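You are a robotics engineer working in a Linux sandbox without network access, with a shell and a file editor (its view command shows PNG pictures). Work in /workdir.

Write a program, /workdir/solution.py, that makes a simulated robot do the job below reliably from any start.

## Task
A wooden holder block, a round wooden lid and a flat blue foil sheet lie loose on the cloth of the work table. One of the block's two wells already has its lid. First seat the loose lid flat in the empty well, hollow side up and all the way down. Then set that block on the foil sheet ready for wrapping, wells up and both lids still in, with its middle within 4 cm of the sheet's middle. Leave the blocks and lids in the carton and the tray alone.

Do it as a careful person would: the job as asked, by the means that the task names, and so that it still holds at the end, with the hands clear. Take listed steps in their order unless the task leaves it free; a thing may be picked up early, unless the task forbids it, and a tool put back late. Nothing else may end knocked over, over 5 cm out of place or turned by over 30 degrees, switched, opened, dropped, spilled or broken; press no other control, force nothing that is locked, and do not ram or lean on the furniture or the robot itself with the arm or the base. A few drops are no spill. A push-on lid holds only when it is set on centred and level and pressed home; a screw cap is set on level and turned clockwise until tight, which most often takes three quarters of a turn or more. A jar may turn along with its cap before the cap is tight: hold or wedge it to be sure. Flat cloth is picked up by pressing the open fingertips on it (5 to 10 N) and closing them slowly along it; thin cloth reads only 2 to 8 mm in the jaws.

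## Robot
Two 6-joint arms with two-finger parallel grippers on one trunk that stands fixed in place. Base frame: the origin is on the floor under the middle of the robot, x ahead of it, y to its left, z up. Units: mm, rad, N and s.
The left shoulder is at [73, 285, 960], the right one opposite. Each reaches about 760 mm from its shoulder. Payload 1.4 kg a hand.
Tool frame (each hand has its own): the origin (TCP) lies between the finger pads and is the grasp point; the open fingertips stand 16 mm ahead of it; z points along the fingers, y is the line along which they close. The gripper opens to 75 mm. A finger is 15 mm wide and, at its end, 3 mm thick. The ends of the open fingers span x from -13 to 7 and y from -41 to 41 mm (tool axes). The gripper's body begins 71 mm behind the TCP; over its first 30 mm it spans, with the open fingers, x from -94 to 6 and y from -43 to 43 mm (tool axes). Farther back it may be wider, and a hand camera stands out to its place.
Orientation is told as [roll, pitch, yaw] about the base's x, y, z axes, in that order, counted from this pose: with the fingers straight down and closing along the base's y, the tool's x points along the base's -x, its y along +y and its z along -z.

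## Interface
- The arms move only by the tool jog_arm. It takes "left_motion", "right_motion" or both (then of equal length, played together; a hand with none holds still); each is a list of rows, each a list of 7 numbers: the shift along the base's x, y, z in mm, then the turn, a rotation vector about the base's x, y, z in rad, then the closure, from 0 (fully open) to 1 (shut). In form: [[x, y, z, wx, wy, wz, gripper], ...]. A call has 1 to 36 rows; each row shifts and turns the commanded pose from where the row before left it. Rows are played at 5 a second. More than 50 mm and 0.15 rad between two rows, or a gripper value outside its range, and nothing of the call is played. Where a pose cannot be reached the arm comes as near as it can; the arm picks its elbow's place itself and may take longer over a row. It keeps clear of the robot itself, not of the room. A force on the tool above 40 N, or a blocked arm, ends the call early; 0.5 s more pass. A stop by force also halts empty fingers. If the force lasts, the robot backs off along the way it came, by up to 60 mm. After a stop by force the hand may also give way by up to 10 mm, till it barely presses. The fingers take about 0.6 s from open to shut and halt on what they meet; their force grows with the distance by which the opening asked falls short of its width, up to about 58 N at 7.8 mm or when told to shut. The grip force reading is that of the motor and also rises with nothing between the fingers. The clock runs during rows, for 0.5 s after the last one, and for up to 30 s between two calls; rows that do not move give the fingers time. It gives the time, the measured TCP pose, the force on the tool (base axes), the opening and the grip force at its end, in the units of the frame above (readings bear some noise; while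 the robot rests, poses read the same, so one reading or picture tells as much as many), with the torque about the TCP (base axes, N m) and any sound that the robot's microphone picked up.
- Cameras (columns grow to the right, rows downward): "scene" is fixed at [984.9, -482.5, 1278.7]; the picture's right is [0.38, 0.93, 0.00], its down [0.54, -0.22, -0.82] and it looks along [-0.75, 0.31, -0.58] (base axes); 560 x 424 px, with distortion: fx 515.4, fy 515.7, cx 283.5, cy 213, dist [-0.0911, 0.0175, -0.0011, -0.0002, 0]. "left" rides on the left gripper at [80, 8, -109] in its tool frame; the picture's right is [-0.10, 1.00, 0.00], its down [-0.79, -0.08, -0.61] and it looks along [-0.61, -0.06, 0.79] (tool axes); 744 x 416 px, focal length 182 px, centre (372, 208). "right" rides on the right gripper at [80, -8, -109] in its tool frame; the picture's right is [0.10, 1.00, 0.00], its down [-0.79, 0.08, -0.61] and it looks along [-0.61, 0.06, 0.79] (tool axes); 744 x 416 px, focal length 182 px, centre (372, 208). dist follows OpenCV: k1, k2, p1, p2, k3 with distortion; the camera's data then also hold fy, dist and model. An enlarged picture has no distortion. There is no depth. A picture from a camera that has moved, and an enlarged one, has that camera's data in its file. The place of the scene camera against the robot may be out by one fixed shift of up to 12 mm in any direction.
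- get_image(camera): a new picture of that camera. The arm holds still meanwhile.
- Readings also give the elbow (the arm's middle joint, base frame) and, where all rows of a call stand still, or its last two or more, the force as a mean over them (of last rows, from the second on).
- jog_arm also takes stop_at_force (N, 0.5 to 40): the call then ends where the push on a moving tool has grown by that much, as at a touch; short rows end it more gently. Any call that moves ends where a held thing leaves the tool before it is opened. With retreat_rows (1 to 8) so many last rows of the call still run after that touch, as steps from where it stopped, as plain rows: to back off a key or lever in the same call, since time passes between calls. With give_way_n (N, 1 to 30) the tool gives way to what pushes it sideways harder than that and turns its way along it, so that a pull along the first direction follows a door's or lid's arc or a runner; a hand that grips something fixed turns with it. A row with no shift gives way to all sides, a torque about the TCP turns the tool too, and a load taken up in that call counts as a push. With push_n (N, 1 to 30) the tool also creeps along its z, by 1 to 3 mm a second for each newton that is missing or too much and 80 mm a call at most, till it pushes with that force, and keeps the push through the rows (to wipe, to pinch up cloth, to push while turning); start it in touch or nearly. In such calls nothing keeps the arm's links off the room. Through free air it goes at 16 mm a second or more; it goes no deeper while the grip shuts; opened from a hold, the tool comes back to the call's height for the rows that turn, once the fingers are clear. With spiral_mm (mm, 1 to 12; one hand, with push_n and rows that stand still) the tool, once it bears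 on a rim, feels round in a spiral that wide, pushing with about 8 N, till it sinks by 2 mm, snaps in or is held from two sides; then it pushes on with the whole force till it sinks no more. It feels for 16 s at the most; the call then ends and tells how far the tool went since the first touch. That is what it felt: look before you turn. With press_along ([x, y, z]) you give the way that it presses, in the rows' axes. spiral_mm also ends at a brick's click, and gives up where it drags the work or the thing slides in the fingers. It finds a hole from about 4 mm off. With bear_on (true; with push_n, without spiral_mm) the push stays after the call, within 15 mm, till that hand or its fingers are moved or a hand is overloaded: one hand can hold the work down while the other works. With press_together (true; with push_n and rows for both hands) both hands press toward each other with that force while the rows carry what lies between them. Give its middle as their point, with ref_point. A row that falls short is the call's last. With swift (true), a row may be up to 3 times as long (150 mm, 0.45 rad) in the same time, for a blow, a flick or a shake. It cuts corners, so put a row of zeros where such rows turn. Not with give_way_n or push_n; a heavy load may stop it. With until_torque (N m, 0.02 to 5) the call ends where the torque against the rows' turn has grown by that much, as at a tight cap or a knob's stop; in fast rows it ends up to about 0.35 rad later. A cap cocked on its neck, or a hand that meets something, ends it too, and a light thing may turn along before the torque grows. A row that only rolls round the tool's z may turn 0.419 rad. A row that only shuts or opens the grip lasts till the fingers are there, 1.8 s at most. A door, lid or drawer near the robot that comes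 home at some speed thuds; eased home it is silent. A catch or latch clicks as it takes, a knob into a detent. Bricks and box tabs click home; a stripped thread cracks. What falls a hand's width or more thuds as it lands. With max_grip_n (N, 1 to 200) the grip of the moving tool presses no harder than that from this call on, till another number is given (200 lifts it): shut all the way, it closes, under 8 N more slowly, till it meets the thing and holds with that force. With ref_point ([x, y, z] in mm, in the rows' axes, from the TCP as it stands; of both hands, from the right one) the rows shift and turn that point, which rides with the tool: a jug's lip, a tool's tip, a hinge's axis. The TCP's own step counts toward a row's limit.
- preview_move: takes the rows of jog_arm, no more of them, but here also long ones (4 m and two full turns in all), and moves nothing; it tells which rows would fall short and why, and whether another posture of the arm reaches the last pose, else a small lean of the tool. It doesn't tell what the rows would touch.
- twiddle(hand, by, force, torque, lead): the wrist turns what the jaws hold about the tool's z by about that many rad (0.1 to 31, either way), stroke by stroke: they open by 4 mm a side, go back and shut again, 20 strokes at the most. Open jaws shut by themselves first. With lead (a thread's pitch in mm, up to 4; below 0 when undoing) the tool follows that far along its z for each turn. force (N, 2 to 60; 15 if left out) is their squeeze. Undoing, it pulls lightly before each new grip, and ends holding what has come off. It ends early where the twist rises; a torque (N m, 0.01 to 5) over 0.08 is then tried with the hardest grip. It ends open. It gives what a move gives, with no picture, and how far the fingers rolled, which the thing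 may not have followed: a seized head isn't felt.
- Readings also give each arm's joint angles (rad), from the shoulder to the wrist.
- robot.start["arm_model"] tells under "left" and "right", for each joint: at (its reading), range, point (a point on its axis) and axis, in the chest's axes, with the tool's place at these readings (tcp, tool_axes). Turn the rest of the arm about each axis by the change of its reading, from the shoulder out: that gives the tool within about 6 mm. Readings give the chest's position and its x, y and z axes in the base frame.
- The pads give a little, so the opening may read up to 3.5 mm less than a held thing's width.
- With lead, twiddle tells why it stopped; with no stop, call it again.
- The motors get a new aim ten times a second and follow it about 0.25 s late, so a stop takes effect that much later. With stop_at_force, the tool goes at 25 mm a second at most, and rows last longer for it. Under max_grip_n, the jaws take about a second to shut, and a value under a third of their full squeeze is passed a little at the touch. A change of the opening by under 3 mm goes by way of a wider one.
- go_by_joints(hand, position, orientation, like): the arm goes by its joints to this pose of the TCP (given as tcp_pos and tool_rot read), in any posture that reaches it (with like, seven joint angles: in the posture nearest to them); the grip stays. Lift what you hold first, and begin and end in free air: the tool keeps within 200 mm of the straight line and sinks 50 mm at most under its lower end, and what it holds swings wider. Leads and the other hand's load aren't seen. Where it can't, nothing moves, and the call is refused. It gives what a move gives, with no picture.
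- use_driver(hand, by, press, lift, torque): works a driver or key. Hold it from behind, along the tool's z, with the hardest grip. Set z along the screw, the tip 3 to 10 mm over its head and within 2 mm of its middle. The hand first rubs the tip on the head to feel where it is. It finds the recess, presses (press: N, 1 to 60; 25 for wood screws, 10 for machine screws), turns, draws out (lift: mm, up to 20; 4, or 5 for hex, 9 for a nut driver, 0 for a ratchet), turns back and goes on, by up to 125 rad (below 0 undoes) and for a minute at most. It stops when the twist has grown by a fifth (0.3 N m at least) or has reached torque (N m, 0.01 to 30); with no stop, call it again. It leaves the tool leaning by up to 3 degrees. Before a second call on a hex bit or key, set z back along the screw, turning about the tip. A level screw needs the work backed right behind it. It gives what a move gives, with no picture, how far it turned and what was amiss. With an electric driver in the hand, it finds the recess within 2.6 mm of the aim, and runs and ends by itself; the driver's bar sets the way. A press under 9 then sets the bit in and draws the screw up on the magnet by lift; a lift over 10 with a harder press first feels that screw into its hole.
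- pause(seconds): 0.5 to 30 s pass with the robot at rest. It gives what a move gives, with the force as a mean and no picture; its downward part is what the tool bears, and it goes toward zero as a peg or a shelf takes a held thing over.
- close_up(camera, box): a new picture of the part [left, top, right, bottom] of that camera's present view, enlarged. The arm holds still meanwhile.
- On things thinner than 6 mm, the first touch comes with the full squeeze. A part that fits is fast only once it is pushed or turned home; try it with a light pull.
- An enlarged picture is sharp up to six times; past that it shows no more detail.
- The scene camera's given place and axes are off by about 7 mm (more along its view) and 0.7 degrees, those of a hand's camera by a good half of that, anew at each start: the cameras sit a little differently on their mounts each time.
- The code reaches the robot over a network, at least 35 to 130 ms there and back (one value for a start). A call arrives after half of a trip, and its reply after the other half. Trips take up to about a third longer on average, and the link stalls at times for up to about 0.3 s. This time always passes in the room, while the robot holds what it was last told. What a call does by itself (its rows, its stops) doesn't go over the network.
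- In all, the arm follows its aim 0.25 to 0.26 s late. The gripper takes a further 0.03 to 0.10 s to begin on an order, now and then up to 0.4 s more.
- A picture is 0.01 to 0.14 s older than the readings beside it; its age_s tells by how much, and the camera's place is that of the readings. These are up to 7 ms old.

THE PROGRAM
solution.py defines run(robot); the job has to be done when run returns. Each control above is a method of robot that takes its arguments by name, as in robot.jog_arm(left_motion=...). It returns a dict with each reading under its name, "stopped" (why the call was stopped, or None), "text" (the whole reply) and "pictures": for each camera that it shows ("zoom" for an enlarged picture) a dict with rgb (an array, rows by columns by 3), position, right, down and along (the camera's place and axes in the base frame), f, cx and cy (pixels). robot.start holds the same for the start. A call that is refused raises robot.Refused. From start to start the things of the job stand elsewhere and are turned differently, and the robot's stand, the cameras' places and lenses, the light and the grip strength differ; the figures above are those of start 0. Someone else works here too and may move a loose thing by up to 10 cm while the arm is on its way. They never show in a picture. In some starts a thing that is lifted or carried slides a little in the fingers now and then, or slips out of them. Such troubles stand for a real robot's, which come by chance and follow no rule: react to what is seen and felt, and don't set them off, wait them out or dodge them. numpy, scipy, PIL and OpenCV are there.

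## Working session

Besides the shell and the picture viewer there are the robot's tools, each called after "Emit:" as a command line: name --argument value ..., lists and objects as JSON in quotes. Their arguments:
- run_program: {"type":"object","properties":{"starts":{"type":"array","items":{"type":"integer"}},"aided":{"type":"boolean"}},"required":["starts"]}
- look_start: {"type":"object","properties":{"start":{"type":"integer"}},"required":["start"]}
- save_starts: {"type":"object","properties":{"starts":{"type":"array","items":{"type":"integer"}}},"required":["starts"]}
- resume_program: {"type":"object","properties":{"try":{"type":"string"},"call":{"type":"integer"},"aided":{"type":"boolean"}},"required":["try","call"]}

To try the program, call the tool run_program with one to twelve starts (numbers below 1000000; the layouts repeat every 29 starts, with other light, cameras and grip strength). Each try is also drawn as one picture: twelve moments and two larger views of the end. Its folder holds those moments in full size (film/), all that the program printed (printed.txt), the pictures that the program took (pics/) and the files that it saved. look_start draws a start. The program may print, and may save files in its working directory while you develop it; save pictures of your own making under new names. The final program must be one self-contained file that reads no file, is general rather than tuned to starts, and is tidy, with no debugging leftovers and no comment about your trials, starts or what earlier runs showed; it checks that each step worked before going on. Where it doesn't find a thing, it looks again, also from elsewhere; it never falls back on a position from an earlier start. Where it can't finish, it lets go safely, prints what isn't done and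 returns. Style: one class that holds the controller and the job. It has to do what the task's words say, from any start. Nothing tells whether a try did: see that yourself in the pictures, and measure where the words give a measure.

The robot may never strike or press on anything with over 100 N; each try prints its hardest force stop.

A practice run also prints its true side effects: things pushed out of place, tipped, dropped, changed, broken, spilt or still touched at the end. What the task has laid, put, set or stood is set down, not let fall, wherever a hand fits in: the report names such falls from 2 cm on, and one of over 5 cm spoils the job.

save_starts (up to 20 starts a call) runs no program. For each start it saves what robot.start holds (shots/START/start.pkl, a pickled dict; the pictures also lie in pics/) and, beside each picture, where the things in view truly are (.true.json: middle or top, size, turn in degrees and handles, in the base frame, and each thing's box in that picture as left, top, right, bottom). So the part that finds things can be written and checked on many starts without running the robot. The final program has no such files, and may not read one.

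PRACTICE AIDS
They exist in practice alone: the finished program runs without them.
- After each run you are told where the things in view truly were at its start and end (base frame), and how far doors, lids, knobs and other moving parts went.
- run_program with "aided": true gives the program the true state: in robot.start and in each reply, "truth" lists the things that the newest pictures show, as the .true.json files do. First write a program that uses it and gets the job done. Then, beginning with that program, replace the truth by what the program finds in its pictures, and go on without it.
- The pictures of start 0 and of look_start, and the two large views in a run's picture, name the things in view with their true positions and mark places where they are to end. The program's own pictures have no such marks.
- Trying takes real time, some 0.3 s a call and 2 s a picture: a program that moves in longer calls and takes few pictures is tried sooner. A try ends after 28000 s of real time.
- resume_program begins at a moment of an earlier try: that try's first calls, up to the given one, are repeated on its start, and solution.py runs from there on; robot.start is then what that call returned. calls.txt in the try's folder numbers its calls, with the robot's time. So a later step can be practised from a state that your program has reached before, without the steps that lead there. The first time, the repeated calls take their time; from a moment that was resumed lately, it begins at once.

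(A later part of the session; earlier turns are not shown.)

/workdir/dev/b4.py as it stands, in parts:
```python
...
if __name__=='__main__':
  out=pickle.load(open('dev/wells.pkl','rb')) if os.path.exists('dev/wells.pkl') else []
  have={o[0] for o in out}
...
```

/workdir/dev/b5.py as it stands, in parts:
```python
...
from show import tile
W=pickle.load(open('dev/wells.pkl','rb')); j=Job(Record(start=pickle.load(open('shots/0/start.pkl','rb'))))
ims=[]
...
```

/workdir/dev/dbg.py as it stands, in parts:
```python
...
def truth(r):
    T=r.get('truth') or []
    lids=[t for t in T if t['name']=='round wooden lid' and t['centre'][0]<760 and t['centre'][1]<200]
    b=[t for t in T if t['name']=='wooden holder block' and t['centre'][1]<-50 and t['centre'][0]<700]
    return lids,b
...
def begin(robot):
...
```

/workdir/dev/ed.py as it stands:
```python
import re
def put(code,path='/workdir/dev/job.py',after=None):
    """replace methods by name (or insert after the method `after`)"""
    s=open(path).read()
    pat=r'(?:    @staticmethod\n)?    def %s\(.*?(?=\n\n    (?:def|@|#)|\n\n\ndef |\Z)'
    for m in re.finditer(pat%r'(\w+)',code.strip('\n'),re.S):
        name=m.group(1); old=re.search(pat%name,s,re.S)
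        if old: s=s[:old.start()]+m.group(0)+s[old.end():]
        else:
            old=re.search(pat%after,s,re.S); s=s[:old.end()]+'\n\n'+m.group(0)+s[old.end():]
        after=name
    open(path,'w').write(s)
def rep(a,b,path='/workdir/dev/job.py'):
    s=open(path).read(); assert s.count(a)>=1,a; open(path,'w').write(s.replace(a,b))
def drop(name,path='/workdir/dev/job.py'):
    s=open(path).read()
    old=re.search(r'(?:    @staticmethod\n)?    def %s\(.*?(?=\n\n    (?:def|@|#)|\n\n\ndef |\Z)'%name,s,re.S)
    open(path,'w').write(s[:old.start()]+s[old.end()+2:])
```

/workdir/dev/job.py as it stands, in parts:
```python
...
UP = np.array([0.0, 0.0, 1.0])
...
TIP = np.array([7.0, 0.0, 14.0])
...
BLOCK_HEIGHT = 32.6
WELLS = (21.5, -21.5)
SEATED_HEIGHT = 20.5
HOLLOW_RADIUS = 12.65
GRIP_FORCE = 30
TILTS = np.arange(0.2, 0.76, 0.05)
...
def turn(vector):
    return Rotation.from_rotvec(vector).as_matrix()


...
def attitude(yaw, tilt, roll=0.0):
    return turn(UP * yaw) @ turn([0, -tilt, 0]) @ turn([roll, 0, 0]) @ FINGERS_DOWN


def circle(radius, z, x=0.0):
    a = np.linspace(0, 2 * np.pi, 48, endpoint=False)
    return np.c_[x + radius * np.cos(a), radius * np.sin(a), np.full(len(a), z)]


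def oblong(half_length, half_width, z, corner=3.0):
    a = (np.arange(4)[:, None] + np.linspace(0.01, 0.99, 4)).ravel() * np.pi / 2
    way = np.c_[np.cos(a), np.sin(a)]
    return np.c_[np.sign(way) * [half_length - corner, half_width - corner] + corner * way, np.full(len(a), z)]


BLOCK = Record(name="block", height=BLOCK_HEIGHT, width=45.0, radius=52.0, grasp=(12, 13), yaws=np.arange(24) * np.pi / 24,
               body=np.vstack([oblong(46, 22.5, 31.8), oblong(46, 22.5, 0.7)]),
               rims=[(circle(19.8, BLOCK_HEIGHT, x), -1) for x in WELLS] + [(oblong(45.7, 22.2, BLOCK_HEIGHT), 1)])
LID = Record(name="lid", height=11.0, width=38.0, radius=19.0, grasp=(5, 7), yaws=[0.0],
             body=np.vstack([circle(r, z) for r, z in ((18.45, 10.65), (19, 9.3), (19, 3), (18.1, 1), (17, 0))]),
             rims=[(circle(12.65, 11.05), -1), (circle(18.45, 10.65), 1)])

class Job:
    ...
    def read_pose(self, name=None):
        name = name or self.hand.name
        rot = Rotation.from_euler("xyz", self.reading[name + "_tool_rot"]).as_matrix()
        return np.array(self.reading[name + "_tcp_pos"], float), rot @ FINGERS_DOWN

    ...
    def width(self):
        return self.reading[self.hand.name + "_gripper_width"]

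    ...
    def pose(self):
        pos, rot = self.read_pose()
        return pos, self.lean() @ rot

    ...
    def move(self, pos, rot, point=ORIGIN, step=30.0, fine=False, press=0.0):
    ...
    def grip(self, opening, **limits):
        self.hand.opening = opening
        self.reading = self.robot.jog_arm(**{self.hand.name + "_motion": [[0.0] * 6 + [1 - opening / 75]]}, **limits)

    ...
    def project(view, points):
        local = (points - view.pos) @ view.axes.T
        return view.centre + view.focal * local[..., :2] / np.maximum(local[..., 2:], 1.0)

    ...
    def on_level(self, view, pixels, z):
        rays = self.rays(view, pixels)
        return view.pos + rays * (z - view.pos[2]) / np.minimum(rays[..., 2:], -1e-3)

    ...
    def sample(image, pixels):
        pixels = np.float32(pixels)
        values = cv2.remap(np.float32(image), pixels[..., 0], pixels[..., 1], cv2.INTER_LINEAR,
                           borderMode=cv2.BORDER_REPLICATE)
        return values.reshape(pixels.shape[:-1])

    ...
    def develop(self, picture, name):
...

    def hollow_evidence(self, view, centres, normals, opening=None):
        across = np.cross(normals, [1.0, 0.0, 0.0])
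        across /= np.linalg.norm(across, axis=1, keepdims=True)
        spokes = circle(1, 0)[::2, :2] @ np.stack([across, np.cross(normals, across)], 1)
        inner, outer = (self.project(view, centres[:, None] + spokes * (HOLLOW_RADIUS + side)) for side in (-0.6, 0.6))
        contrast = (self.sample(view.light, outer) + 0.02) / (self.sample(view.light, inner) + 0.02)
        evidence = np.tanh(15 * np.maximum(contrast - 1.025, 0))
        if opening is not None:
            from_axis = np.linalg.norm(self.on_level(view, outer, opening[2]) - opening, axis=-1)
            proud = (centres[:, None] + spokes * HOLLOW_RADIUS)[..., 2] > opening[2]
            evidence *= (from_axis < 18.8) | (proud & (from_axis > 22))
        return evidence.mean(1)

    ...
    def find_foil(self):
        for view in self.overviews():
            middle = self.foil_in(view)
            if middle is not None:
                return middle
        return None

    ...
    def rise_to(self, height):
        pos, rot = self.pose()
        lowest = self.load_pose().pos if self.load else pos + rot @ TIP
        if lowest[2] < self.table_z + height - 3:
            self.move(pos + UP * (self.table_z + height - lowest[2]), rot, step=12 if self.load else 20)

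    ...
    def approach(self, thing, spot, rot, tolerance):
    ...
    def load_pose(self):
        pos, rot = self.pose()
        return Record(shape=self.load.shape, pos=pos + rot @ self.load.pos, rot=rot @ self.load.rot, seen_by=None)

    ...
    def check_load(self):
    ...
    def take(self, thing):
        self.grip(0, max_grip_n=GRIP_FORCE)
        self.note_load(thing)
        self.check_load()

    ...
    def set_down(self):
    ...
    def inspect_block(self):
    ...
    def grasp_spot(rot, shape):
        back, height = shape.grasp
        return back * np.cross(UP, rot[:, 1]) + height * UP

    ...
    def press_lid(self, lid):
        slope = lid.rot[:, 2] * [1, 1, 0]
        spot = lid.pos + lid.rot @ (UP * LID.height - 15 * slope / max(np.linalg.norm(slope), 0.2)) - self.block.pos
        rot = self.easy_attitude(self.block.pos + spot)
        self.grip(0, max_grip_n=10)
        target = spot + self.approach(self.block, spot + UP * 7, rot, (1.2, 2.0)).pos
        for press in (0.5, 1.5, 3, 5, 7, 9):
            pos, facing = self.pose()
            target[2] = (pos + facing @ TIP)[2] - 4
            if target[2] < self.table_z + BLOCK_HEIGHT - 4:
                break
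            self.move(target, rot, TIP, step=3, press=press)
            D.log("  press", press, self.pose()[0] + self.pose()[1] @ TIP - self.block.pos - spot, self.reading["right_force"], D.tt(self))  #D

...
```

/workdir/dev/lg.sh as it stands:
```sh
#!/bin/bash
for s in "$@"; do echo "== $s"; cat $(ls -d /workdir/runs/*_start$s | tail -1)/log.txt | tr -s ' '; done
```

View /workdir/dev/m.png

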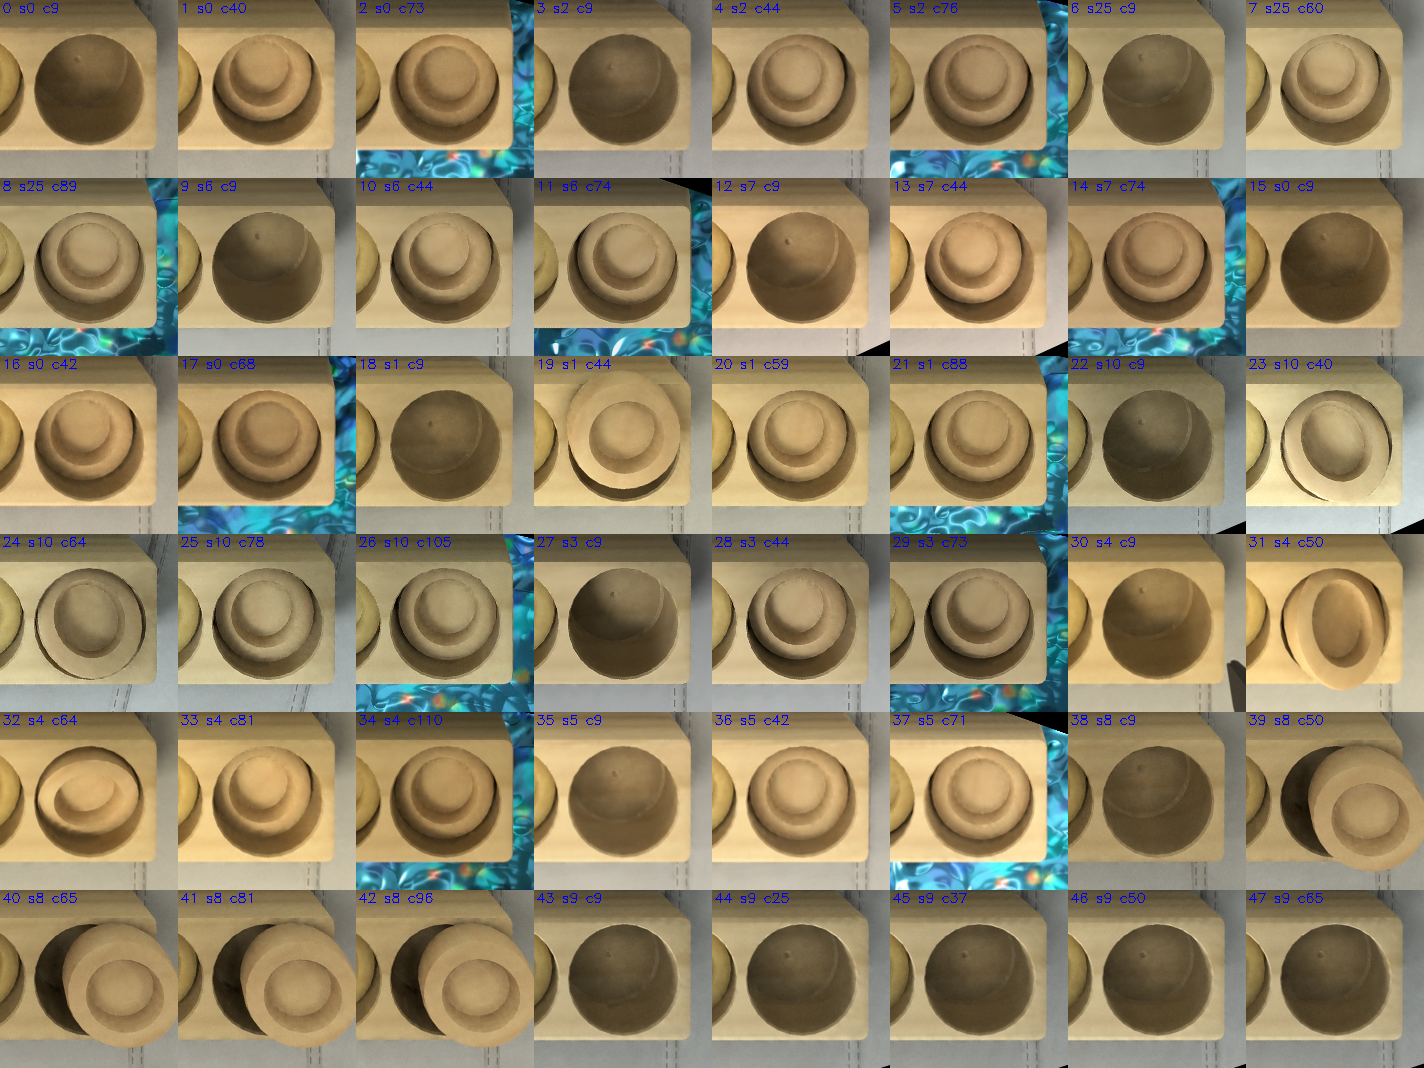

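```bash
cd /workdir && PYTHONPATH=dev python3 - <<'E'
from ed import *
drop('hollow_evidence')
put('''
    def rim_evidence(self, view, centres, normals, radius):
        across = np.cross(normals, [1.0, 0.0, 0.0])
        across /= np.linalg.norm(across, axis=1, keepdims=True)
        spokes = circle(1, 0)[::2, :2] @ np.stack([across, np.cross(normals, across)], 1)
        inside, outside = (self.sample(view.light, self.project(view, centres[:, None] + spokes * (radius + side)))
                           for side in (-0.7, 0.7))
        face = self.block.pos + oblong(44, 21, BLOCK_HEIGHT) @ self.block.rot.T
        lit = np.clip(5 * (outside / np.median(self.sample(view.light, self.project(view, face))) - 0.55), 0, 1)
        return np.mean(lit * np.tanh(15 * np.maximum(outside / (inside + 0.01) - 1.015, 0)), axis=1)

    def likeliest_lid(self, view, *ranges):
        poses = np.stack(np.meshgrid(*ranges), -1).reshape(-1, 5)
        normals = np.c_[poses[:, 3:], np.ones(len(poses))]
        normals /= np.linalg.norm(normals, axis=1, keepdims=True)
        tops = self.block.pos + poses[:, :3] @ self.block.rot.T + normals * LID.height / 2
        evidence = self.rim_evidence(view, tops, normals, HOLLOW_RADIUS)
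        evidence -= 0.5 * self.rim_evidence(view, tops, normals, HOLLOW_RADIUS + 2.5)
        best = evidence.argmax()
        D.log("lid?", poses[best] * [1, 1, 1, 57, 57], "%.2f" % evidence[best])  #D
        return Record(shape=LID, pos=tops[best] - normals[best] * LID.height, rot=turn(np.cross(UP, normals[best])),
                      score=evidence[best], height=poses[best, 2], slope=np.linalg.norm(poses[best, 3:]))

    def lid_in_well(self, view, well):
        play, slopes = np.array([-0.4, 0.4]), np.linspace(-0.7, 0.7, 15)
        lid = self.likeliest_lid(view, well + play, play, SEATED_HEIGHT + np.arange(-3.0, 14), slopes, slopes)
        opening = self.block.pos + self.block.rot @ [well, 0, BLOCK_HEIGHT]
        uncovered = self.rim_evidence(view, opening[None], UP[None], WELL_RADIUS)[0]
        D.log("open %.2f" % uncovered)  #D
        if uncovered < 0.75:
            shifts = np.arange(-23.0, 24)
            perched = self.likeliest_lid(view, well + shifts, shifts, BLOCK_HEIGHT + LID.height / 2, 0, 0)
            lid = max(lid, perched, key=lambda found: found.score)
        lid.seated = uncovered >= 0.75 and lid.height < SEATED_HEIGHT + 1.5 and lid.slope < 0.15
        return lid if lid.score > 0.35 else None
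''',after='foil_in')
rep('HOLLOW_RADIUS = 12.65','HOLLOW_RADIUS = 12.65\nWELL_RADIUS = 19.8')
rep('circle(19.8, BLOCK','circle(WELL_RADIUS, BLOCK'); rep('circle(12.65,','circle(HOLLOW_RADIUS,')
E
cat > dev/b6.py <<'E'
import sys,pickle; sys.path.insert(0,'dev')
import job; from job import *
W=pickle.load(open('dev/wells.pkl','rb')); j=Job(Record(start=pickle.load(open('shots/0/start.pkl','rb'))))
msg=[]; job.D=Record(log=lambda *a: msg.append(' '.join(map(str,a)).replace('lid?','')))
for i,(run,c,p,white,pos,rot,sc,t) in enumerate(W):
    if i<int(sys.argv[1]): continue
    j.white['right']=white; v=j.develop(p,'right'); C=turn(np.cross(rot[:,2],UP))
    v.pos=pos+C@(v.pos-pos); v.axes=v.axes@C.T; j.block=Record(pos=pos,rot=C@rot)
    msg.clear(); a=j.lid_in_well(v,21.5); m=' '.join(msg); msg.clear(); b=j.lid_in_well(v,-21.5)
    print(i,'-' if not a else 'S' if a.seated else 'X',m,t[t.find(']t')-3:t.find(' ock')],'|','-' if not b else 'S' if b.seated else 'X',msg[0][-4:],msg[1][-4:])
E
python3 dev/b6.py 0 | tr -s ' '
```

```text
0 - [ 21.1 -0.4 19.5 -11.4 -17.1] 0.20 open 1.00 725]t0 | S 0.83 1.00
1 X [ 21.9 -0.4 18.5 -5.7 -11.4] 0.69 open 0.98 740]t0 | S 0.67 1.00
2 S [21.1 -0.4 19.5 0. 0. ] 0.90 open 1.00 741]t0 | S 0.77 1.00
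3 - [ 21.1 0.4 19.5 -22.8 -17.1] 0.21 open 1.00 725]t0 | S 0.88 1.00
4 S [21.1 -0.4 19.5 0. 0. ] 0.71 open 1.00 740]t0 | S 0.89 1.00
5 S [21.1 0.4 20.5 0. 0. ] 0.89 open 1.00 741]t0 | S 0.79 1.00
6 - [ 21.9 -0.4 17.5 -11.4 5.7] 0.19 open 1.00 725]t0 | S 0.75 1.00
7 X [ 21.1 0.4 20.5 -11.4 0. ] 0.71 open 0.98 740]t0 | X 0.78 1.00
8 S [21.1 -0.4 19.5 0. 5.7] 0.93 open 1.00 741]t0 | X 0.79 1.00
9 - [ 21.9 0.4 23.5 -34.2 -17.1] 0.19 open 1.00 725]t0 | S 0.74 1.00
10 X [ 21.9 0.4 21.5 -17.1 -22.8] 0.66 open 0.98 740]t0 | S 0.76 1.00
11 S [21.1 -0.4 19.5 0. 0. ] 0.84 open 1.00 741]t0 | X 0.74 1.00
12 - [ 21.9 0.4 20.5 -34.2 17.1] 0.21 open 0.99 725]t0 | S 0.81 1.00
13 X [ 21.9 -0.4 17.5 -11.4 -11.4] 0.71 open 0.99 740]t0 | S 0.82 1.00
14 S [21.1 0.4 20.5 0. 0. ] 0.81 open 1.00 741]t0 | S 0.78 1.00
15 - [ 21.1 -0.4 18.5 -11.4 -11.4] 0.22 open 1.00 725]t0 | S 0.83 1.00
16 X [ 21.1 -0.4 19.5 -11.4 -11.4] 0.64 open 1.00 740]t0 | S 0.80 1.00
17 S [21.9 0.4 20.5 0. -5.7] 0.91 open 1.00 741]t0 | S 0.68 1.00
18 - [ 21.1 0.4 20.5 -34.2 -17.1] 0.21 open 1.00 725]t0 | S 0.89 1.00
19 X [21.9 0.4 23.5 -5.7 5.7] 0.69 open 0.46 [19.5 9. 38.1 0. 0. ] 0.87 758]t4 | S 0.77 1.00
20 S [21.1 -0.4 18.5 0. 5.7] 0.79 open 1.00 740]t0 | S 0.86 1.00
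21 S [21.1 -0.4 19.5 0. 0. ] 0.90 open 1.00 741]t0 | S 0.81 1.00
22 - [ 21.9 0.4 20.5 -11.4 -34.2] 0.19 open 0.94 725]t0 | S 0.79 1.00
23 X [ 21.1 -0.4 28.5 -22.8 5.7] 0.65 open 0.69 [19.5 7. 38.1 0. 0. ] 0.42 749]t28 | S 0.79 1.00
24 X [ 21.9 -0.4 27.5 -17.1 -11.4] 0.82 open 0.74 [19.5 7. 38.1 0. 0. ] 0.66 748]t25 | S 0.83 1.00
25 S [21.1 -0.4 19.5 0. 5.7] 0.74 open 0.96 740]t0 | S 0.82 1.00
26 S [21.9 -0.4 19.5 0. 0. ] 0.81 open 1.00 741]t0 | S 0.82 1.00
27 - [ 21.1 -0.4 19.5 -22.8 -5.7] 0.20 open 0.99 725]t0 | S 0.79 1.00
28 S [21.1 -0.4 18.5 0. 5.7] 0.67 open 0.89 740]t0 | S 0.77 1.00
29 S [21.1 -0.4 18.5 0. 5.7] 0.83 open 1.00 741]t0 | S 0.79 1.00
30 - [ 21.9 0.4 17.5 0. -11.4] 0.19 open 1.00 725]t0 | X 0.71 1.00
31 X [ 21.1 0.4 31.5 -28.5 22.8] 0.61 open 0.73 [23.5 6. 38.1 0. 0. ] 0.45 750]t33 | X 0.73 1.00
32 X [21.1 -0.4 23.5 17.1 5.7] 0.61 open 1.00 745]t15 | S 0.72 1.00
33 S [21.1 -0.4 20.5 0. 0. ] 0.58 open 0.99 740]t0 | X 0.72 1.00
34 S [21.1 -0.4 19.5 0. 0. ] 0.83 open 1.00 741]t0 | S 0.77 1.00
35 - [ 21.1 0.4 21.5 -28.5 -11.4] 0.21 open 1.00 725]t0 | S 0.88 1.00
36 S [21.9 -0.4 20.5 0. 0. ] 0.88 open 1.00 740]t0 | S 0.91 1.00
37 S [21.1 -0.4 19.5 0. 5.7] 0.94 open 1.00 741]t0 | S 0.84 1.00
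38 - [ 21.9 -0.4 33.5 -11.4 -5.7] 0.24 open 1.00 725]t0 | S 0.73 1.00
39 X [21.9 0.4 31.5 17.1 34.2] 0.24 open 0.51 [29.5 3. 38.1 0. 0. ] 0.91 758]t5 | X 0.71 1.00
40 X [ 21.1 -0.4 18.5 28.5 -34.2] 0.25 open 0.59 [29.5 3. 38.1 0. 0. ] 0.93 758]t5 | S 0.74 1.00
41 X [21.9 -0.4 30.5 17.1 34.2] 0.24 open 0.56 [29.5 3. 38.1 0. 0. ] 0.90 758]t5 | S 0.75 1.00
42 X [21.9 -0.4 30.5 17.1 34.2] 0.25 open 0.59 [29.5 3. 38.1 0. 0. ] 0.95 758]t5 | S 0.76 1.00
43 - [ 21.1 0.4 22.5 -28.5 -22.8] 0.22 open 1.00 725]t0 | S 0.64 1.00
44 - [ 21.1 0.4 22.5 -39.9 -5.7] 0.23 open 1.00 725]t0 | S 0.65 1.00
45 - [ 21.9 0.4 18.5 -17.1 -5.7] 0.21 open 1.00 725]t0 | S 0.63 1.00
46 - [ 21.9 0.4 22.5 -39.9 -34.2] 0.22 open 1.00 725]t0 | S 0.67 1.00
47 - [ 21.1 0.4 23.5 -39.9 -28.5] 0.23 open 1.00 725]t0 | S 0.64 1.00
```

```bash
cd /workdir && PYTHONPATH=dev python3 - <<'E'
from ed import *
put('''
    def rim_evidence(self, view, centres, normals, radius, opening=None):
        across = np.cross(normals, [1.0, 0.0, 0.0])
        across /= np.linalg.norm(across, axis=1, keepdims=True)
        spokes = circle(1, 0)[::2, :2] @ np.stack([across, np.cross(normals, across)], 1)
        pixels = [self.project(view, centres[:, None] + spokes * (radius + side)) for side in (-0.7, 0.7)]
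        inside, outside = (self.sample(view.light, ring) for ring in pixels)
        face = self.block.pos + oblong(44, 21, BLOCK_HEIGHT) @ self.block.rot.T
        weight = np.clip(5 * (outside / np.median(self.sample(view.light, self.project(view, face))) - 0.55), 0, 1)
        if opening is not None:
            weight *= np.linalg.norm(self.on_level(view, pixels[1], opening[2]) - opening, axis=-1) < WELL_RADIUS - 0.7
        return np.mean(weight * np.tanh(15 * np.maximum(outside / (inside + 0.01) - 1.015, 0)), axis=1)

    def likeliest_lid(self, view, ranges, opening=None):
        poses = np.stack(np.meshgrid(*ranges), -1).reshape(-1, 5)
        normals = np.c_[poses[:, 3:], np.ones(len(poses))]
        normals /= np.linalg.norm(normals, axis=1, keepdims=True)
        slopes = np.linalg.norm(normals[:, :2], axis=1)
        places = self.block.pos + poses[:, :3] @ self.block.rot.T + np.outer(LID.radius * slopes, UP)
        tops = places + normals * LID.height
        evidence = self.rim_evidence(view, tops, normals, HOLLOW_RADIUS, opening)
        evidence -= 0.5 * self.rim_evidence(view, tops, normals, HOLLOW_RADIUS + 2.5, opening)
        best = evidence.argmax()
        D.log("lid?", poses[best] * [1, 1, 1, 57, 57], "h%.1f" % (places[best] - self.block.pos)[2], "%.2f" % evidence[best])  #D
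        return Record(shape=LID, pos=places[best], rot=turn(np.cross(UP, normals[best])),
                      score=evidence[best], slope=slopes[best])

    def lid_in_well(self, view, well):
        opening = self.block.pos + self.block.rot @ [well, 0, BLOCK_HEIGHT]
        play, slopes = np.array([-0.4, 0.4]), np.linspace(-0.7, 0.7, 15)
        lid = self.likeliest_lid(view, (well + play, play, WELL_FLOOR + np.arange(-3, 9), slopes, slopes), opening)
        lid.seated = lid.pos[2] < self.block.pos[2] + WELL_FLOOR + 1.8 and lid.slope < 0.21
        D.log("open %.2f" % self.rim_evidence(view, opening[None], UP[None], WELL_RADIUS)[0])  #D
        if self.rim_evidence(view, opening[None], UP[None], WELL_RADIUS)[0] < 0.75:
            shifts = np.arange(-23.0, 24)
            perched = self.likeliest_lid(view, (well + shifts, shifts, BLOCK_HEIGHT, 0, 0))
            lid = max(lid, perched, key=lambda found: found.score)
            lid.seated = False
        return lid if lid.score > 0.35 else None
''')
rep('SEATED_HEIGHT = 20.5','WELL_FLOOR = 15.0')
E
python3 dev/b6.py 0 | tr -s ' '
```

```text
0 - [21.1 -0.4 23. 22.8 34.2] h34.1 0.04 open 1.00 725]t0 | S 0.83 1.00
1 S [21.1 -0.4 13. 0. 0. ] h13.0 0.72 open 0.98 740]t0 | S 0.72 1.00
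2 S [21.1 -0.4 14. 0. 0. ] h14.0 0.90 open 1.00 741]t0 | S 0.79 1.00
3 - [ 21.9 0.4 19. 11.4 -34.2] h29.2 0.02 open 1.00 725]t0 | S 0.88 1.00
4 S [21.1 -0.4 13. 0. 0. ] h13.0 0.75 open 1.00 740]t0 | S 0.89 1.00
5 S [21.1 0.4 15. 0. 0. ] h15.0 0.89 open 1.00 741]t0 | S 0.79 1.00
6 - [ 21.9 0.4 14. -17.1 17.1] h21.4 0.03 open 1.00 725]t0 | S 0.80 1.00
7 S [21.1 0.4 15. 0. 0. ] h15.0 0.75 open 0.98 740]t0 | S 0.84 1.00
8 S [21.9 -0.4 14. 0. 0. ] h14.0 0.92 open 1.00 741]t0 | S 0.82 1.00
9 - [21.9 -0.4 23. 5.7 5.7] h25.7 0.04 open 1.00 725]t0 | S 0.78 1.00
10 S [21.1 -0.4 15. 0. 0. ] h15.0 0.64 open 0.98 740]t0 | S 0.77 1.00
11 S [21.1 -0.4 14. 0. 0. ] h14.0 0.84 open 1.00 741]t0 | S 0.75 1.00
12 - [ 21.1 -0.4 12. 17.1 -11.4] h18.4 0.05 open 0.99 725]t0 | S 0.81 1.00
13 S [21.9 -0.4 12. 0. 0. ] h12.0 0.71 open 0.99 740]t0 | S 0.82 1.00
14 S [21.1 -0.4 13. 0. 0. ] h13.0 0.82 open 1.00 741]t0 | S 0.78 1.00
15 - [21.9 0.4 21. 28.5 34.2] h32.7 0.04 open 1.00 725]t0 | S 0.83 1.00
16 S [21.1 -0.4 14. 0. 0. ] h14.0 0.69 open 1.00 740]t0 | S 0.83 1.00
17 S [21.1 -0.4 13. 0. 0. ] h13.0 0.91 open 1.00 741]t0 | S 0.68 1.00
18 - [21.9 -0.4 23. -5.7 17.1] h28.7 0.01 open 1.00 725]t0 | S 0.86 1.00
19 X [21.9 0.4 16. -5.7 5.7] h18.7 0.75 open 0.46 [19.5 9. 32.6 0. 0. ] h32.6 0.87 758]t4 | S 0.77 1.00
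20 S [21.9 -0.4 13. 0. 0. ] h13.0 0.73 open 1.00 740]t0 | S 0.86 1.00
21 S [21.1 -0.4 14. 0. 0. ] h14.0 0.90 open 1.00 741]t0 | S 0.81 1.00
22 - [21.9 0.4 14. 17.1 -5.7] h19.7 0.04 open 0.94 725]t0 | S 0.79 1.00
23 X [ 21.9 -0.4 18. -17.1 0. ] h23.5 0.57 open 0.69 [19.5 7. 32.6 0. 0. ] h32.6 0.42 749]t28 | S 0.79 1.00
24 X [ 21.9 -0.4 19. -11.4 -5.7] h23.1 0.80 open 0.74 [19.5 7. 32.6 0. 0. ] h32.6 0.66 748]t25 | S 0.83 1.00
25 S [21.9 -0.4 14. 0. 0. ] h14.0 0.70 open 0.96 740]t0 | S 0.82 1.00
26 S [21.9 -0.4 14. 0. 0. ] h14.0 0.81 open 1.00 741]t0 | S 0.82 1.00
27 - [ 21.9 0.4 23. -39.9 17.1] h34.5 0.08 open 0.99 725]t0 | S 0.79 1.00
28 S [21.9 -0.4 13. 0. 0. ] h13.0 0.64 open 0.89 740]t0 | S 0.77 1.00
29 S [21.9 -0.4 12. 0. 0. ] h12.0 0.81 open 1.00 741]t0 | S 0.79 1.00
30 - [ 21.9 0.4 23. -28.5 5.7] h31.6 0.05 open 1.00 725]t0 | S 0.73 1.00
31 X [ 21.9 -0.4 19. -17.1 11.4] h25.4 0.54 open 0.73 [23.5 6. 32.6 0. 0. ] h32.6 0.45 750]t33 | S 0.77 1.00
32 X [21.9 0.4 12. 17.1 0. ] h17.5 0.56 open 1.00 745]t15 | S 0.78 1.00
33 S [21.1 -0.4 15. 0. 0. ] h15.0 0.59 open 0.99 740]t0 | S 0.74 1.00
34 S [21.1 -0.4 14. 0. 0. ] h14.0 0.83 open 1.00 741]t0 | S 0.77 1.00
35 - [21.9 0.4 23. 22.8 39.9] h34.9 0.04 open 1.00 725]t0 | S 0.88 1.00
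36 S [21.9 -0.4 15. 0. 0. ] h15.0 0.88 open 1.00 740]t0 | S 0.90 1.00
37 S [21.9 -0.4 14. 0. 0. ] h14.0 0.94 open 1.00 741]t0 | S 0.87 1.00
38 - [21.9 -0.4 23. 11.4 11.4] h28.2 0.08 open 1.00 725]t0 | S 0.76 1.00
39 X [21.9 -0.4 15. -5.7 39.9] h26.0 0.39 open 0.51 [29.5 3. 32.6 0. 0. ] h32.6 0.91 758]t5 | S 0.80 1.00
40 X [21.9 0.4 15. -5.7 39.9] h26.0 0.40 open 0.59 [29.5 3. 32.6 0. 0. ] h32.6 0.93 758]t5 | S 0.80 1.00
41 X [21.9 0.4 15. -5.7 39.9] h26.0 0.39 open 0.56 [29.5 3. 32.6 0. 0. ] h32.6 0.90 758]t5 | S 0.83 1.00
42 X [21.9 0.4 15. -5.7 39.9] h26.0 0.39 open 0.59 [29.5 3. 32.6 0. 0. ] h32.6 0.95 758]t5 | S 0.83 1.00
43 - [21.9 0.4 23. 11.4 39.9] h34.2 0.09 open 1.00 725]t0 | S 0.64 1.00
44 - [21.9 0.4 22. 22.8 39.9] h33.9 0.08 open 1.00 725]t0 | S 0.64 1.00
45 - [21.9 0.4 22. 22.8 39.9] h33.9 0.09 open 1.00 725]t0 | S 0.61 1.00
46 - [21.9 0.4 23. 17.1 39.9] h34.5 0.09 open 1.00 725]t0 | S 0.66 1.00
47 - [21.9 0.4 23. 17.1 39.9] h34.5 0.09 open 1.00 725]t0 | S 0.64 1.00
```

```bash
cd /workdir && cat > dev/h.py <<'E'
import pickle,sys,glob
sys.path.insert(0,'/workdir/dev'); import dbg as D
from types import SimpleNamespace as R
run=sys.argv[1] if '_' in sys.argv[1] else sorted(glob.glob(f'/workdir/runs/*_start{sys.argv[1]}'))[-1].split('/')[-1]
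st,H=pickle.load(open(f'/workdir/runs/{run}/hist.pkl','rb'))
for c,k,r in H:
    f=[t['own_corners'][0] for t in r.get('truth',[]) if t['name'].startswith('foil w') and t['centre'][1]<0]
    if int(sys.argv[2])<=c<=int(sys.argv[3]): print(c,r['time'],len(k.get('right_motion',[])),r['right_tcp_pos'],r['right_force'][2],r['right_gripper_width'],r['right_finger_force'],r['stopped'] or '',D.tt(R(reading=r)),f[0] if f else '')
E
python3 dev/h.py 0 48 68; dev/lg.sh 0 | grep load | tail -3; python3 dev/h.py 3 54 72
```

```text
48 41.9 2 [570.5, -246.4, 754.7] 1.5 74.7 0.0  lid[565, -229, 740]t0 ock[565, -250, 736]t0 [430.0, -355.0, 720.0]
50 44.3 1 [570.7, -246.0, 752.6] 2.7 44.6 26.4  lid[566, -229, 741]t0 ock[566, -250, 737]t0 [430.0, -355.0, 720.0]
52 46.1 6 [572.9, -248.0, 775.0] -1.6 44.6 26.7  lid[567, -229, 762]t0 ock[568, -250, 758]t0 [430.0, -355.0, 720.0]
54 49.4 13 [518.7, -439.1, 774.8] -1.0 44.6 26.5  lid[515, -411, 761]t1 ock[516, -432, 758]t1 [430.0, -355.0, 720.0]
57 51.9 9 [516.3, -437.3, 761.6] 0.5 44.6 26.1  lid[513, -411, 746]t2 ock[513, -432, 743]t2 [430.0, -355.0, 720.0]
58 53.4 5 [515.7, -438.6, 756.0] 2.6 44.6 26.5  lid[512, -411, 741]t1 ock[513, -432, 738]t1 [430.0, -355.0, 720.0]
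59 54.4 2 [515.9, -437.5, 755.8] 4.4 44.6 26.5  lid[512, -411, 741]t1 ock[513, -432, 738]t1 [430.0, -355.0, 720.0]
60 55.3 2 [516.1, -436.9, 756.6] 0.1 44.6 26.0  lid[512, -411, 741]t1 ock[513, -432, 738]t1 [430.0, -355.0, 720.0]
61 56.8 1 [514.1, -436.1, 754.3] 1.0 48.4 0.1  lid[512, -413, 741]t0 ock[512, -435, 737]t0 [437.0, -352.0, 720.0]
62 57.5 1 [514.2, -436.3, 754.6] -0.3 51.5 0.0  lid[512, -413, 741]t0 ock[512, -435, 737]t0 [437.0, -352.0, 720.0]
63 58.4 1 [513.3, -436.2, 754.7] -0.2 55.5 0.0  lid[512, -413, 741]t0 ock[512, -435, 737]t0 [437.0, -352.0, 720.0]
64 60.2 6 [515.4, -437.2, 821.5] -1.8 55.5 0.0  lid[512, -413, 741]t0 ock[512, -435, 737]t0 [437.0, -352.0, 720.0]
65 61.1 1 [514.4, -437.4, 822.6] -1.6 75.0 0.1  lid[512, -413, 741]t0 ock[512, -435, 737]t0 [437.0, -352.0, 720.0]
66 65.3 18 [518.9, -431.7, 816.8] -1.3 75.0 0.1  lid[512, -413, 741]t0 ock[512, -435, 737]t0 [437.0, -352.0, 720.0]
c51 load [-5.7 0.2 27. ] [ 1.2 -0.9] 0.87 44.6
c53 load [-5.7 0.1 27. ] [ 1. -0.8] 0.87 44.6
c56 load [-5.2 0. 26.5] [0. 0.4] 0.81 44.6
54 45.1 1 [514.4, -260.4, 743.8] 1.0 44.6 28.3  lid[514, -228, 740]t0 ock[515, -250, 736]t0 [380.0, -355.0, 720.0]
56 46.8 5 [513.9, -260.6, 763.8] -2.8 44.6 28.6  lid[514, -228, 760]t0 ock[514, -250, 756]t0 [380.0, -355.0, 720.0]
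58 49.8 12 [470.0, -443.9, 768.6] -1.9 44.6 28.7  lid[471, -416, 767]t2 ock[471, -438, 763]t2 [380.0, -355.0, 720.0]
61 52.2 8 [468.5, -443.9, 758.4] 2.0 44.6 28.5  lid[470, -416, 757]t2 ock[470, -438, 753]t2 [380.0, -355.0, 720.0]
62 53.7 5 [466.7, -443.2, 747.4] 2.0 44.6 28.7  lid[467, -416, 746]t1 ock[468, -438, 742]t1 [380.0, -355.0, 720.0]
63 55.1 4 [468.5, -443.6, 742.7] 0.3 44.6 28.5  lid[470, -416, 741]t1 ock[470, -438, 737]t1 [381.0, -355.0, 720.0]
64 56.5 4 [469.7, -443.8, 742.3] 3.8 44.6 28.1  lid[471, -417, 741]t1 ock[471, -439, 737]t1 [381.0, -355.0, 720.0]
65 57.4 2 [470.2, -444.3, 744.2] 0.3 44.6 28.3  lid[471, -417, 743]t1 ock[472, -439, 739]t1 [381.0, -355.0, 720.0]
66 58.7 1 [471.3, -444.3, 744.2] -1.1 46.4 0.0  lid[471, -417, 741]t0 ock[473, -439, 737]t0 [384.0, -355.0, 720.0]
67 59.7 1 [471.2, -444.8, 744.2] 0.4 50.4 0.1  lid[471, -417, 741]t0 ock[473, -439, 737]t0 [384.0, -355.0, 720.0]
68 60.6 1 [471.2, -444.6, 744.2] -0.4 55.6 0.1  lid[471, -417, 741]t0 ock[473, -439, 737]t0 [384.0, -355.0, 720.0]
69 62.4 6 [469.8, -444.5, 812.9] -1.9 55.6 0.1  lid[471, -417, 741]t0 ock[473, -439, 737]t0 [384.0, -355.0, 720.0]
70 63.4 1 [471.4, -444.6, 814.5] -1.6 74.4 0.1  lid[471, -417, 741]t0 ock[473, -439, 737]t0 [384.0, -355.0, 720.0]
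71 67.5 18 [475.3, -440.0, 814.5] -0.1 74.4 0.0  lid[471, -417, 741]t0 ock[473, -439, 737]t0 [384.0, -355.0, 720.0]
```

```bash
cd /workdir && rm -f dev/JAM && PYTHONPATH=dev python3 - <<'E'
from ed import *
rep('''        face = self.block.pos + oblong(44, 21, BLOCK_HEIGHT) @ self.block.rot.T
        weight = np.clip(5 * (outside / np.median(self.sample(view.light, self.project(view, face))) - 0.55), 0, 1)
''','''        weight = np.clip(5 * (outside / np.percentile(view.light[view.wood], 80) - 0.55), 0, 1)
''')
put('''
    def lid_in_well(self, view, well):
        opening = self.block.pos + self.block.rot @ [well, 0, BLOCK_HEIGHT]
        play, slopes, shifts = np.array([-0.4, 0.4]), np.linspace(-0.7, 0.7, 15), np.arange(-23.0, 24)
        inside = well + play, play, WELL_FLOOR + np.arange(-4, 9), slopes, slopes
        on_top = well + shifts, shifts, [WELL_FLOOR + LID.height, BLOCK_HEIGHT], 0, 0
        D.log("open %.2f" % self.rim_evidence(view, opening[None], UP[None], WELL_RADIUS)[0])  #D
        if self.rim_evidence(view, opening[None], UP[None], WELL_RADIUS)[0] > 0.78:
            lid = self.likeliest_lid(view, inside, opening)
            lid.seated = lid.pos[2] < self.block.pos[2] + WELL_FLOOR + 1.8 and lid.slope < 0.21
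        else:
            lid = max((self.likeliest_lid(view, poses) for poses in (inside, on_top)), key=lambda found: found.score)
            lid.seated = False
        return lid if lid.score > 0.35 else None
''')
rep('spot + UP * 7, rot, (1.2, 2.0)','spot + UP * 13, rot, (1.2, 2.0)')
E
python3 dev/b6.py 0 | awk '{printf "%s%s%s ",$1,$2,$(NF-2)}'; echo
cat > solution.py <<'E'
import sys; sys.path.insert(0,'/workdir/dev')
from job import *
def state(j):
    T=j.reading['truth']; b=D.truth(j.reading)[1][0]
    f=[t['own_corners'] for t in T if t['name'].startswith('foil w') and t['centre'][1]<0][0]
    return np.r_[b['centre'],b['yaw'],b['tilt']],np.array(f),j.read_pose()[0]
def run(robot):
    D.begin(robot); j=Job(robot); log=D.log; D.log=lambda *a:0; D.overlay=lambda *a:0
    j.inspect_block(); foil=j.find_foil(); rot=attitude(np.pi/2,0); g=np.random.default_rng(D.START)
    j.move(j.block.pos+j.grasp_spot(rot,BLOCK)+UP*50,rot,TIP)
    for n in range(20):
        v='ABCDE'[(n+D.START)%5]
        j.take(j.approach(j.block,j.grasp_spot(rot,BLOCK),rot,(4,4)))
        j.rise_to(22); j.move(foil+np.r_[g.uniform(-15,15,2),22],rot,j.load.pos); j.check_load()
        s0=state(j); j.set_down(); j.block=j.load_pose()
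        if v in 'AD': j.move(*j.pose(),fine=True)
        if v=='C': j.move(j.pose()[0]-UP*4,rot,press=2)
        if v=='E': j.grip(0,max_grip_n=4)
        s1=state(j); F=j.reading['right_force']; t=j.reading['time']; w=j.width()
        j.grip(w+(12 if v in 'CD' else 2)); t=j.reading['time']-t; s2=state(j)
        j.grip(62); j.load=None
        log(v,'z',s1[0][[2,4]],'Fz',F[2],'dt %.1f'%t,'hand',s2[2]-s1[2],'block',s2[0]-s1[0],'foil',abs(s1[1]-s0[1]).max(),abs(s2[1]-s1[1]).max())
        if s2[0][4]>30: break
    D.end(robot)
E
```

```text
0-S 1SS 2SS 3-S 4SS 5SS 6-S 7SS 8SS 9-S 10SS 11SS 12-S 13SS 14SS 15-S 16SS 17SS 18-S 19XS 20SS 21SS 22-S 23XS 24XS 25SS 26SS 27-S 28SS 29SS 30-S 31XS 32XS 33SS 34SS 35-S 36SS 37SS 38-S 39XS 40XS 41XS 42XS 43-S 44-S 45-S 46-S 47-S 
```

Emit:
run_program --starts '[0,4,2]' --aided true

```text
start 0: the program crashed; ended at 18 s after 18 calls; force stops 0; side effects: none; picture: runs/018_start0/film.png
truly, at the start (base frame, mm): round wooden lid middle [518.0, -120.0, 725.0], turned -68.0 degrees; block top [565.0, -229.0, 735.0], turned -90.0 degrees; wooden holder block middle [565.0, -250.0, 736.0], turned -90.0 degrees; foil wrapping sheet middle [515.0, -440.0, 721.0], its own corners [[430.0, -355.0, 720.0], [441.0, -531.0, 722.0], [599.0, -525.0, 720.0], [590.0, -346.0, 720.0]], 100% lying open; round wooden lid middle [565.0, -272.0, 740.0], turned -90.0 degrees
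truly, at the end (base frame, mm): round wooden lid middle [518.0, -120.0, 725.0], turned -68.0 degrees; block top [545.0, -311.0, 735.0], turned -92.0 degrees; wooden holder block middle [544.0, -333.0, 737.0], turned -92.0 degrees; foil wrapping sheet middle [515.0, -440.0, 721.0], its own corners [[430.0, -356.0, 720.0], [441.0, -531.0, 722.0], [600.0, -525.0, 720.0], [590.0, -346.0, 720.0]], 100% lying open; round wooden lid middle [543.0, -355.0, 741.0], turned -92.0 degrees; tape strip middle [686.0, -535.0, 786.0], turned -91.0 degrees; tape roll middle [760.0, -562.0, 782.0], turned to 0.0 degrees (shut 0.0, open 360.0); tape dispenser middle [766.0, -562.0, 756.0], turned -91.0 degrees; dusting rag middle [824.0, -294.0, 727.0], its own corners [[794.0, -341.0, 730.0], [771.0, -331.0, 722.0], [814.0, -273.0, 731.0], [801.0, -249.0, 721.0]], 32% lying open; gift box lid middle [776.0, -693.0, 792.0], turned to -0.0 degrees (shut 0.0, open 100.0); velvet gift box middle [776.0, -693.0, 750.0], turned -84.0 degrees; near storage box clip middle [934.0, -603.0, 809.0], turned to 0.0 degrees (shut 0.0, open 70.0); ribbon reel middle [912.0, -665.0, 749.0], turned -50.0 degrees
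truly, parts that move: tape roll turns from 0 (shut) to 360 (open) degrees: 0 at the start, 0 to 0 on the way, 0 at the end; gift box lid turns from 0 (shut) to 100 (open) degrees: -0 at the start, -0 to -0 on the way, -0 at the end; near storage box clip turns from 0 (shut) to 70 (open) degrees: 0 at the start, 0 to 0 on the way, 0 at the end
Traceback (most recent call last):
  File "solution.py", line 14, in run
    j.rise_to(22); j.move(foil+np.r_[g.uniform(-15,15,2),22],rot,j.load.pos); j.check_load()
                   ~~~~~~^^^^^^^^^^^^^^^^^^^^^^^^^^^^^^^^^^^^^^^^^^^^^^^^^^^
  File "/workdir/dev/job.py", line 159, in move
    raise RuntimeError(self.reading["stopped"])
RuntimeError: stopped in row 9 (right hand): the held thing left the tool; the commanded pose is now the measured one

start 4: the program ran to its end; ended at 308 s after 277 calls; force stops 0; side effects: none; picture: runs/018_start4/film.png
truly, at the start (base frame, mm): round wooden lid middle [587.0, -125.0, 725.0], turned -35.0 degrees; block top [565.0, -229.0, 735.0], turned -90.0 degrees; wooden holder block middle [565.0, -250.0, 736.0], turned -90.0 degrees; foil wrapping sheet middle [515.0, -440.0, 721.0], its own corners [[430.0, -355.0, 720.0], [441.0, -531.0, 722.0], [599.0, -525.0, 720.0], [590.0, -346.0, 720.0]], 100% lying open; round wooden lid middle [565.0, -272.0, 740.0], turned -90.0 degrees
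truly, at the end (base frame, mm): round wooden lid middle [587.0, -125.0, 725.0], turned -35.0 degrees; block top [516.0, -425.0, 735.0], turned -90.0 degrees; wooden holder block middle [516.0, -446.0, 737.0], turned -90.0 degrees; foil wrapping sheet middle [520.0, -439.0, 721.0], its own corners [[438.0, -351.0, 720.0], [443.0, -529.0, 721.0], [602.0, -526.0, 720.0], [598.0, -347.0, 720.0]], 100% lying open; round wooden lid middle [516.0, -468.0, 741.0], turned -110.0 degrees; tape strip middle [686.0, -535.0, 786.0], turned -91.0 degrees; tape roll middle [760.0, -561.0, 782.0], turned to 0.0 degrees (shut 0.0, open 360.0); tape dispenser middle [766.0, -562.0, 756.0], turned -91.0 degrees; dusting rag middle [824.0, -294.0, 727.0], its own corners [[794.0, -341.0, 730.0], [771.0, -330.0, 722.0], [814.0, -273.0, 731.0], [801.0, -249.0, 721.0]], 32% lying open; velvet gift box middle [776.0, -693.0, 750.0], turned -84.0 degrees; gift box lid middle [776.0, -693.0, 792.0], turned to -0.0 degrees (shut 0.0, open 100.0); near storage box clip middle [934.0, -603.0, 809.0], turned to 0.0 degrees (shut 0.0, open 70.0); ribbon reel middle [912.0, -664.0, 749.0], turned -50.0 degrees
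truly, parts that move: tape roll turns from 0 (shut) to 360 (open) degrees: 0 at the start, 0 to 0 on the way, 0 at the end; gift box lid turns from 0 (shut) to 100 (open) degrees: -0 at the start, -0 to -0 on the way, -0 at the end; near storage box clip turns from 0 (shut) to 70 (open) degrees: 0 at the start, 0 to 0 on the way, 0 at the end
 calls 277 t 308.4

start 2: the program ran to its end; ended at 131 s after 119 calls; force stops 0; side effects: block tipped; disc tipped; picture: runs/018_start2/film.png
truly, at the start (base frame, mm): round wooden lid middle [427.0, -228.0, 725.0], turned 175.0 degrees; block top [515.0, -229.0, 735.0], turned -90.0 degrees; wooden holder block middle [515.0, -250.0, 736.0], turned -90.0 degrees; foil wrapping sheet middle [465.0, -440.0, 721.0], its own corners [[380.0, -355.0, 720.0], [391.0, -531.0, 722.0], [549.0, -525.0, 720.0], [540.0, -346.0, 720.0]], 100% lying open; round wooden lid middle [515.0, -272.0, 740.0], turned -90.0 degrees; tape strip middle [636.0, -535.0, 786.0], turned -91.0 degrees; tape strip middle [636.0, -586.0, 786.0], turned -91.0 degrees; tape roll middle [710.0, -561.0, 782.0], turned to 0.0 degrees (shut 0.0, open 360.0)
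truly, at the end (base frame, mm): round wooden lid middle [427.0, -228.0, 725.0], turned 175.0 degrees; block top [471.0, -418.0, 743.0], turned -89.0 degrees; wooden holder block middle [469.0, -439.0, 743.0], turned -89.0 degrees; foil wrapping sheet middle [465.0, -441.0, 721.0], its own corners [[382.0, -354.0, 720.0], [389.0, -531.0, 721.0], [549.0, -527.0, 720.0], [542.0, -348.0, 720.0]], 100% lying open; round wooden lid middle [445.0, -460.0, 739.0], turned -100.0 degrees; tape strip middle [636.0, -535.0, 786.0], turned -91.0 degrees; tape strip middle [636.0, -586.0, 786.0], turned -91.0 degrees; tape roll middle [710.0, -561.0, 782.0], turned to 0.0 degrees (shut 0.0, open 360.0); tape dispenser middle [716.0, -562.0, 756.0], turned -91.0 degrees; dusting rag middle [774.0, -294.0, 727.0], its own corners [[744.0, -341.0, 730.0], [721.0, -330.0, 722.0], [764.0, -273.0, 731.0], [751.0, -249.0, 721.0]], 32% lying open; velvet gift box middle [726.0, -693.0, 750.0], turned -84.0 degrees; gift box lid middle [726.0, -693.0, 792.0], turned to -0.0 degrees (shut 0.0, open 100.0)
truly, parts that move: tape roll turns from 0 (shut) to 360 (open) degrees: 0 at the start, 0 to 0 on the way, 0 at the end; gift box lid turns from 0 (shut) to 100 (open) degrees: -0 at the start, -0 to -0 on the way, -0 at the end; near storage box clip turns from 0 (shut) to 70 (open) degrees: 0 at the start, 0 to 0 on the way, 0 at the end
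 calls 119 t 131.1
```

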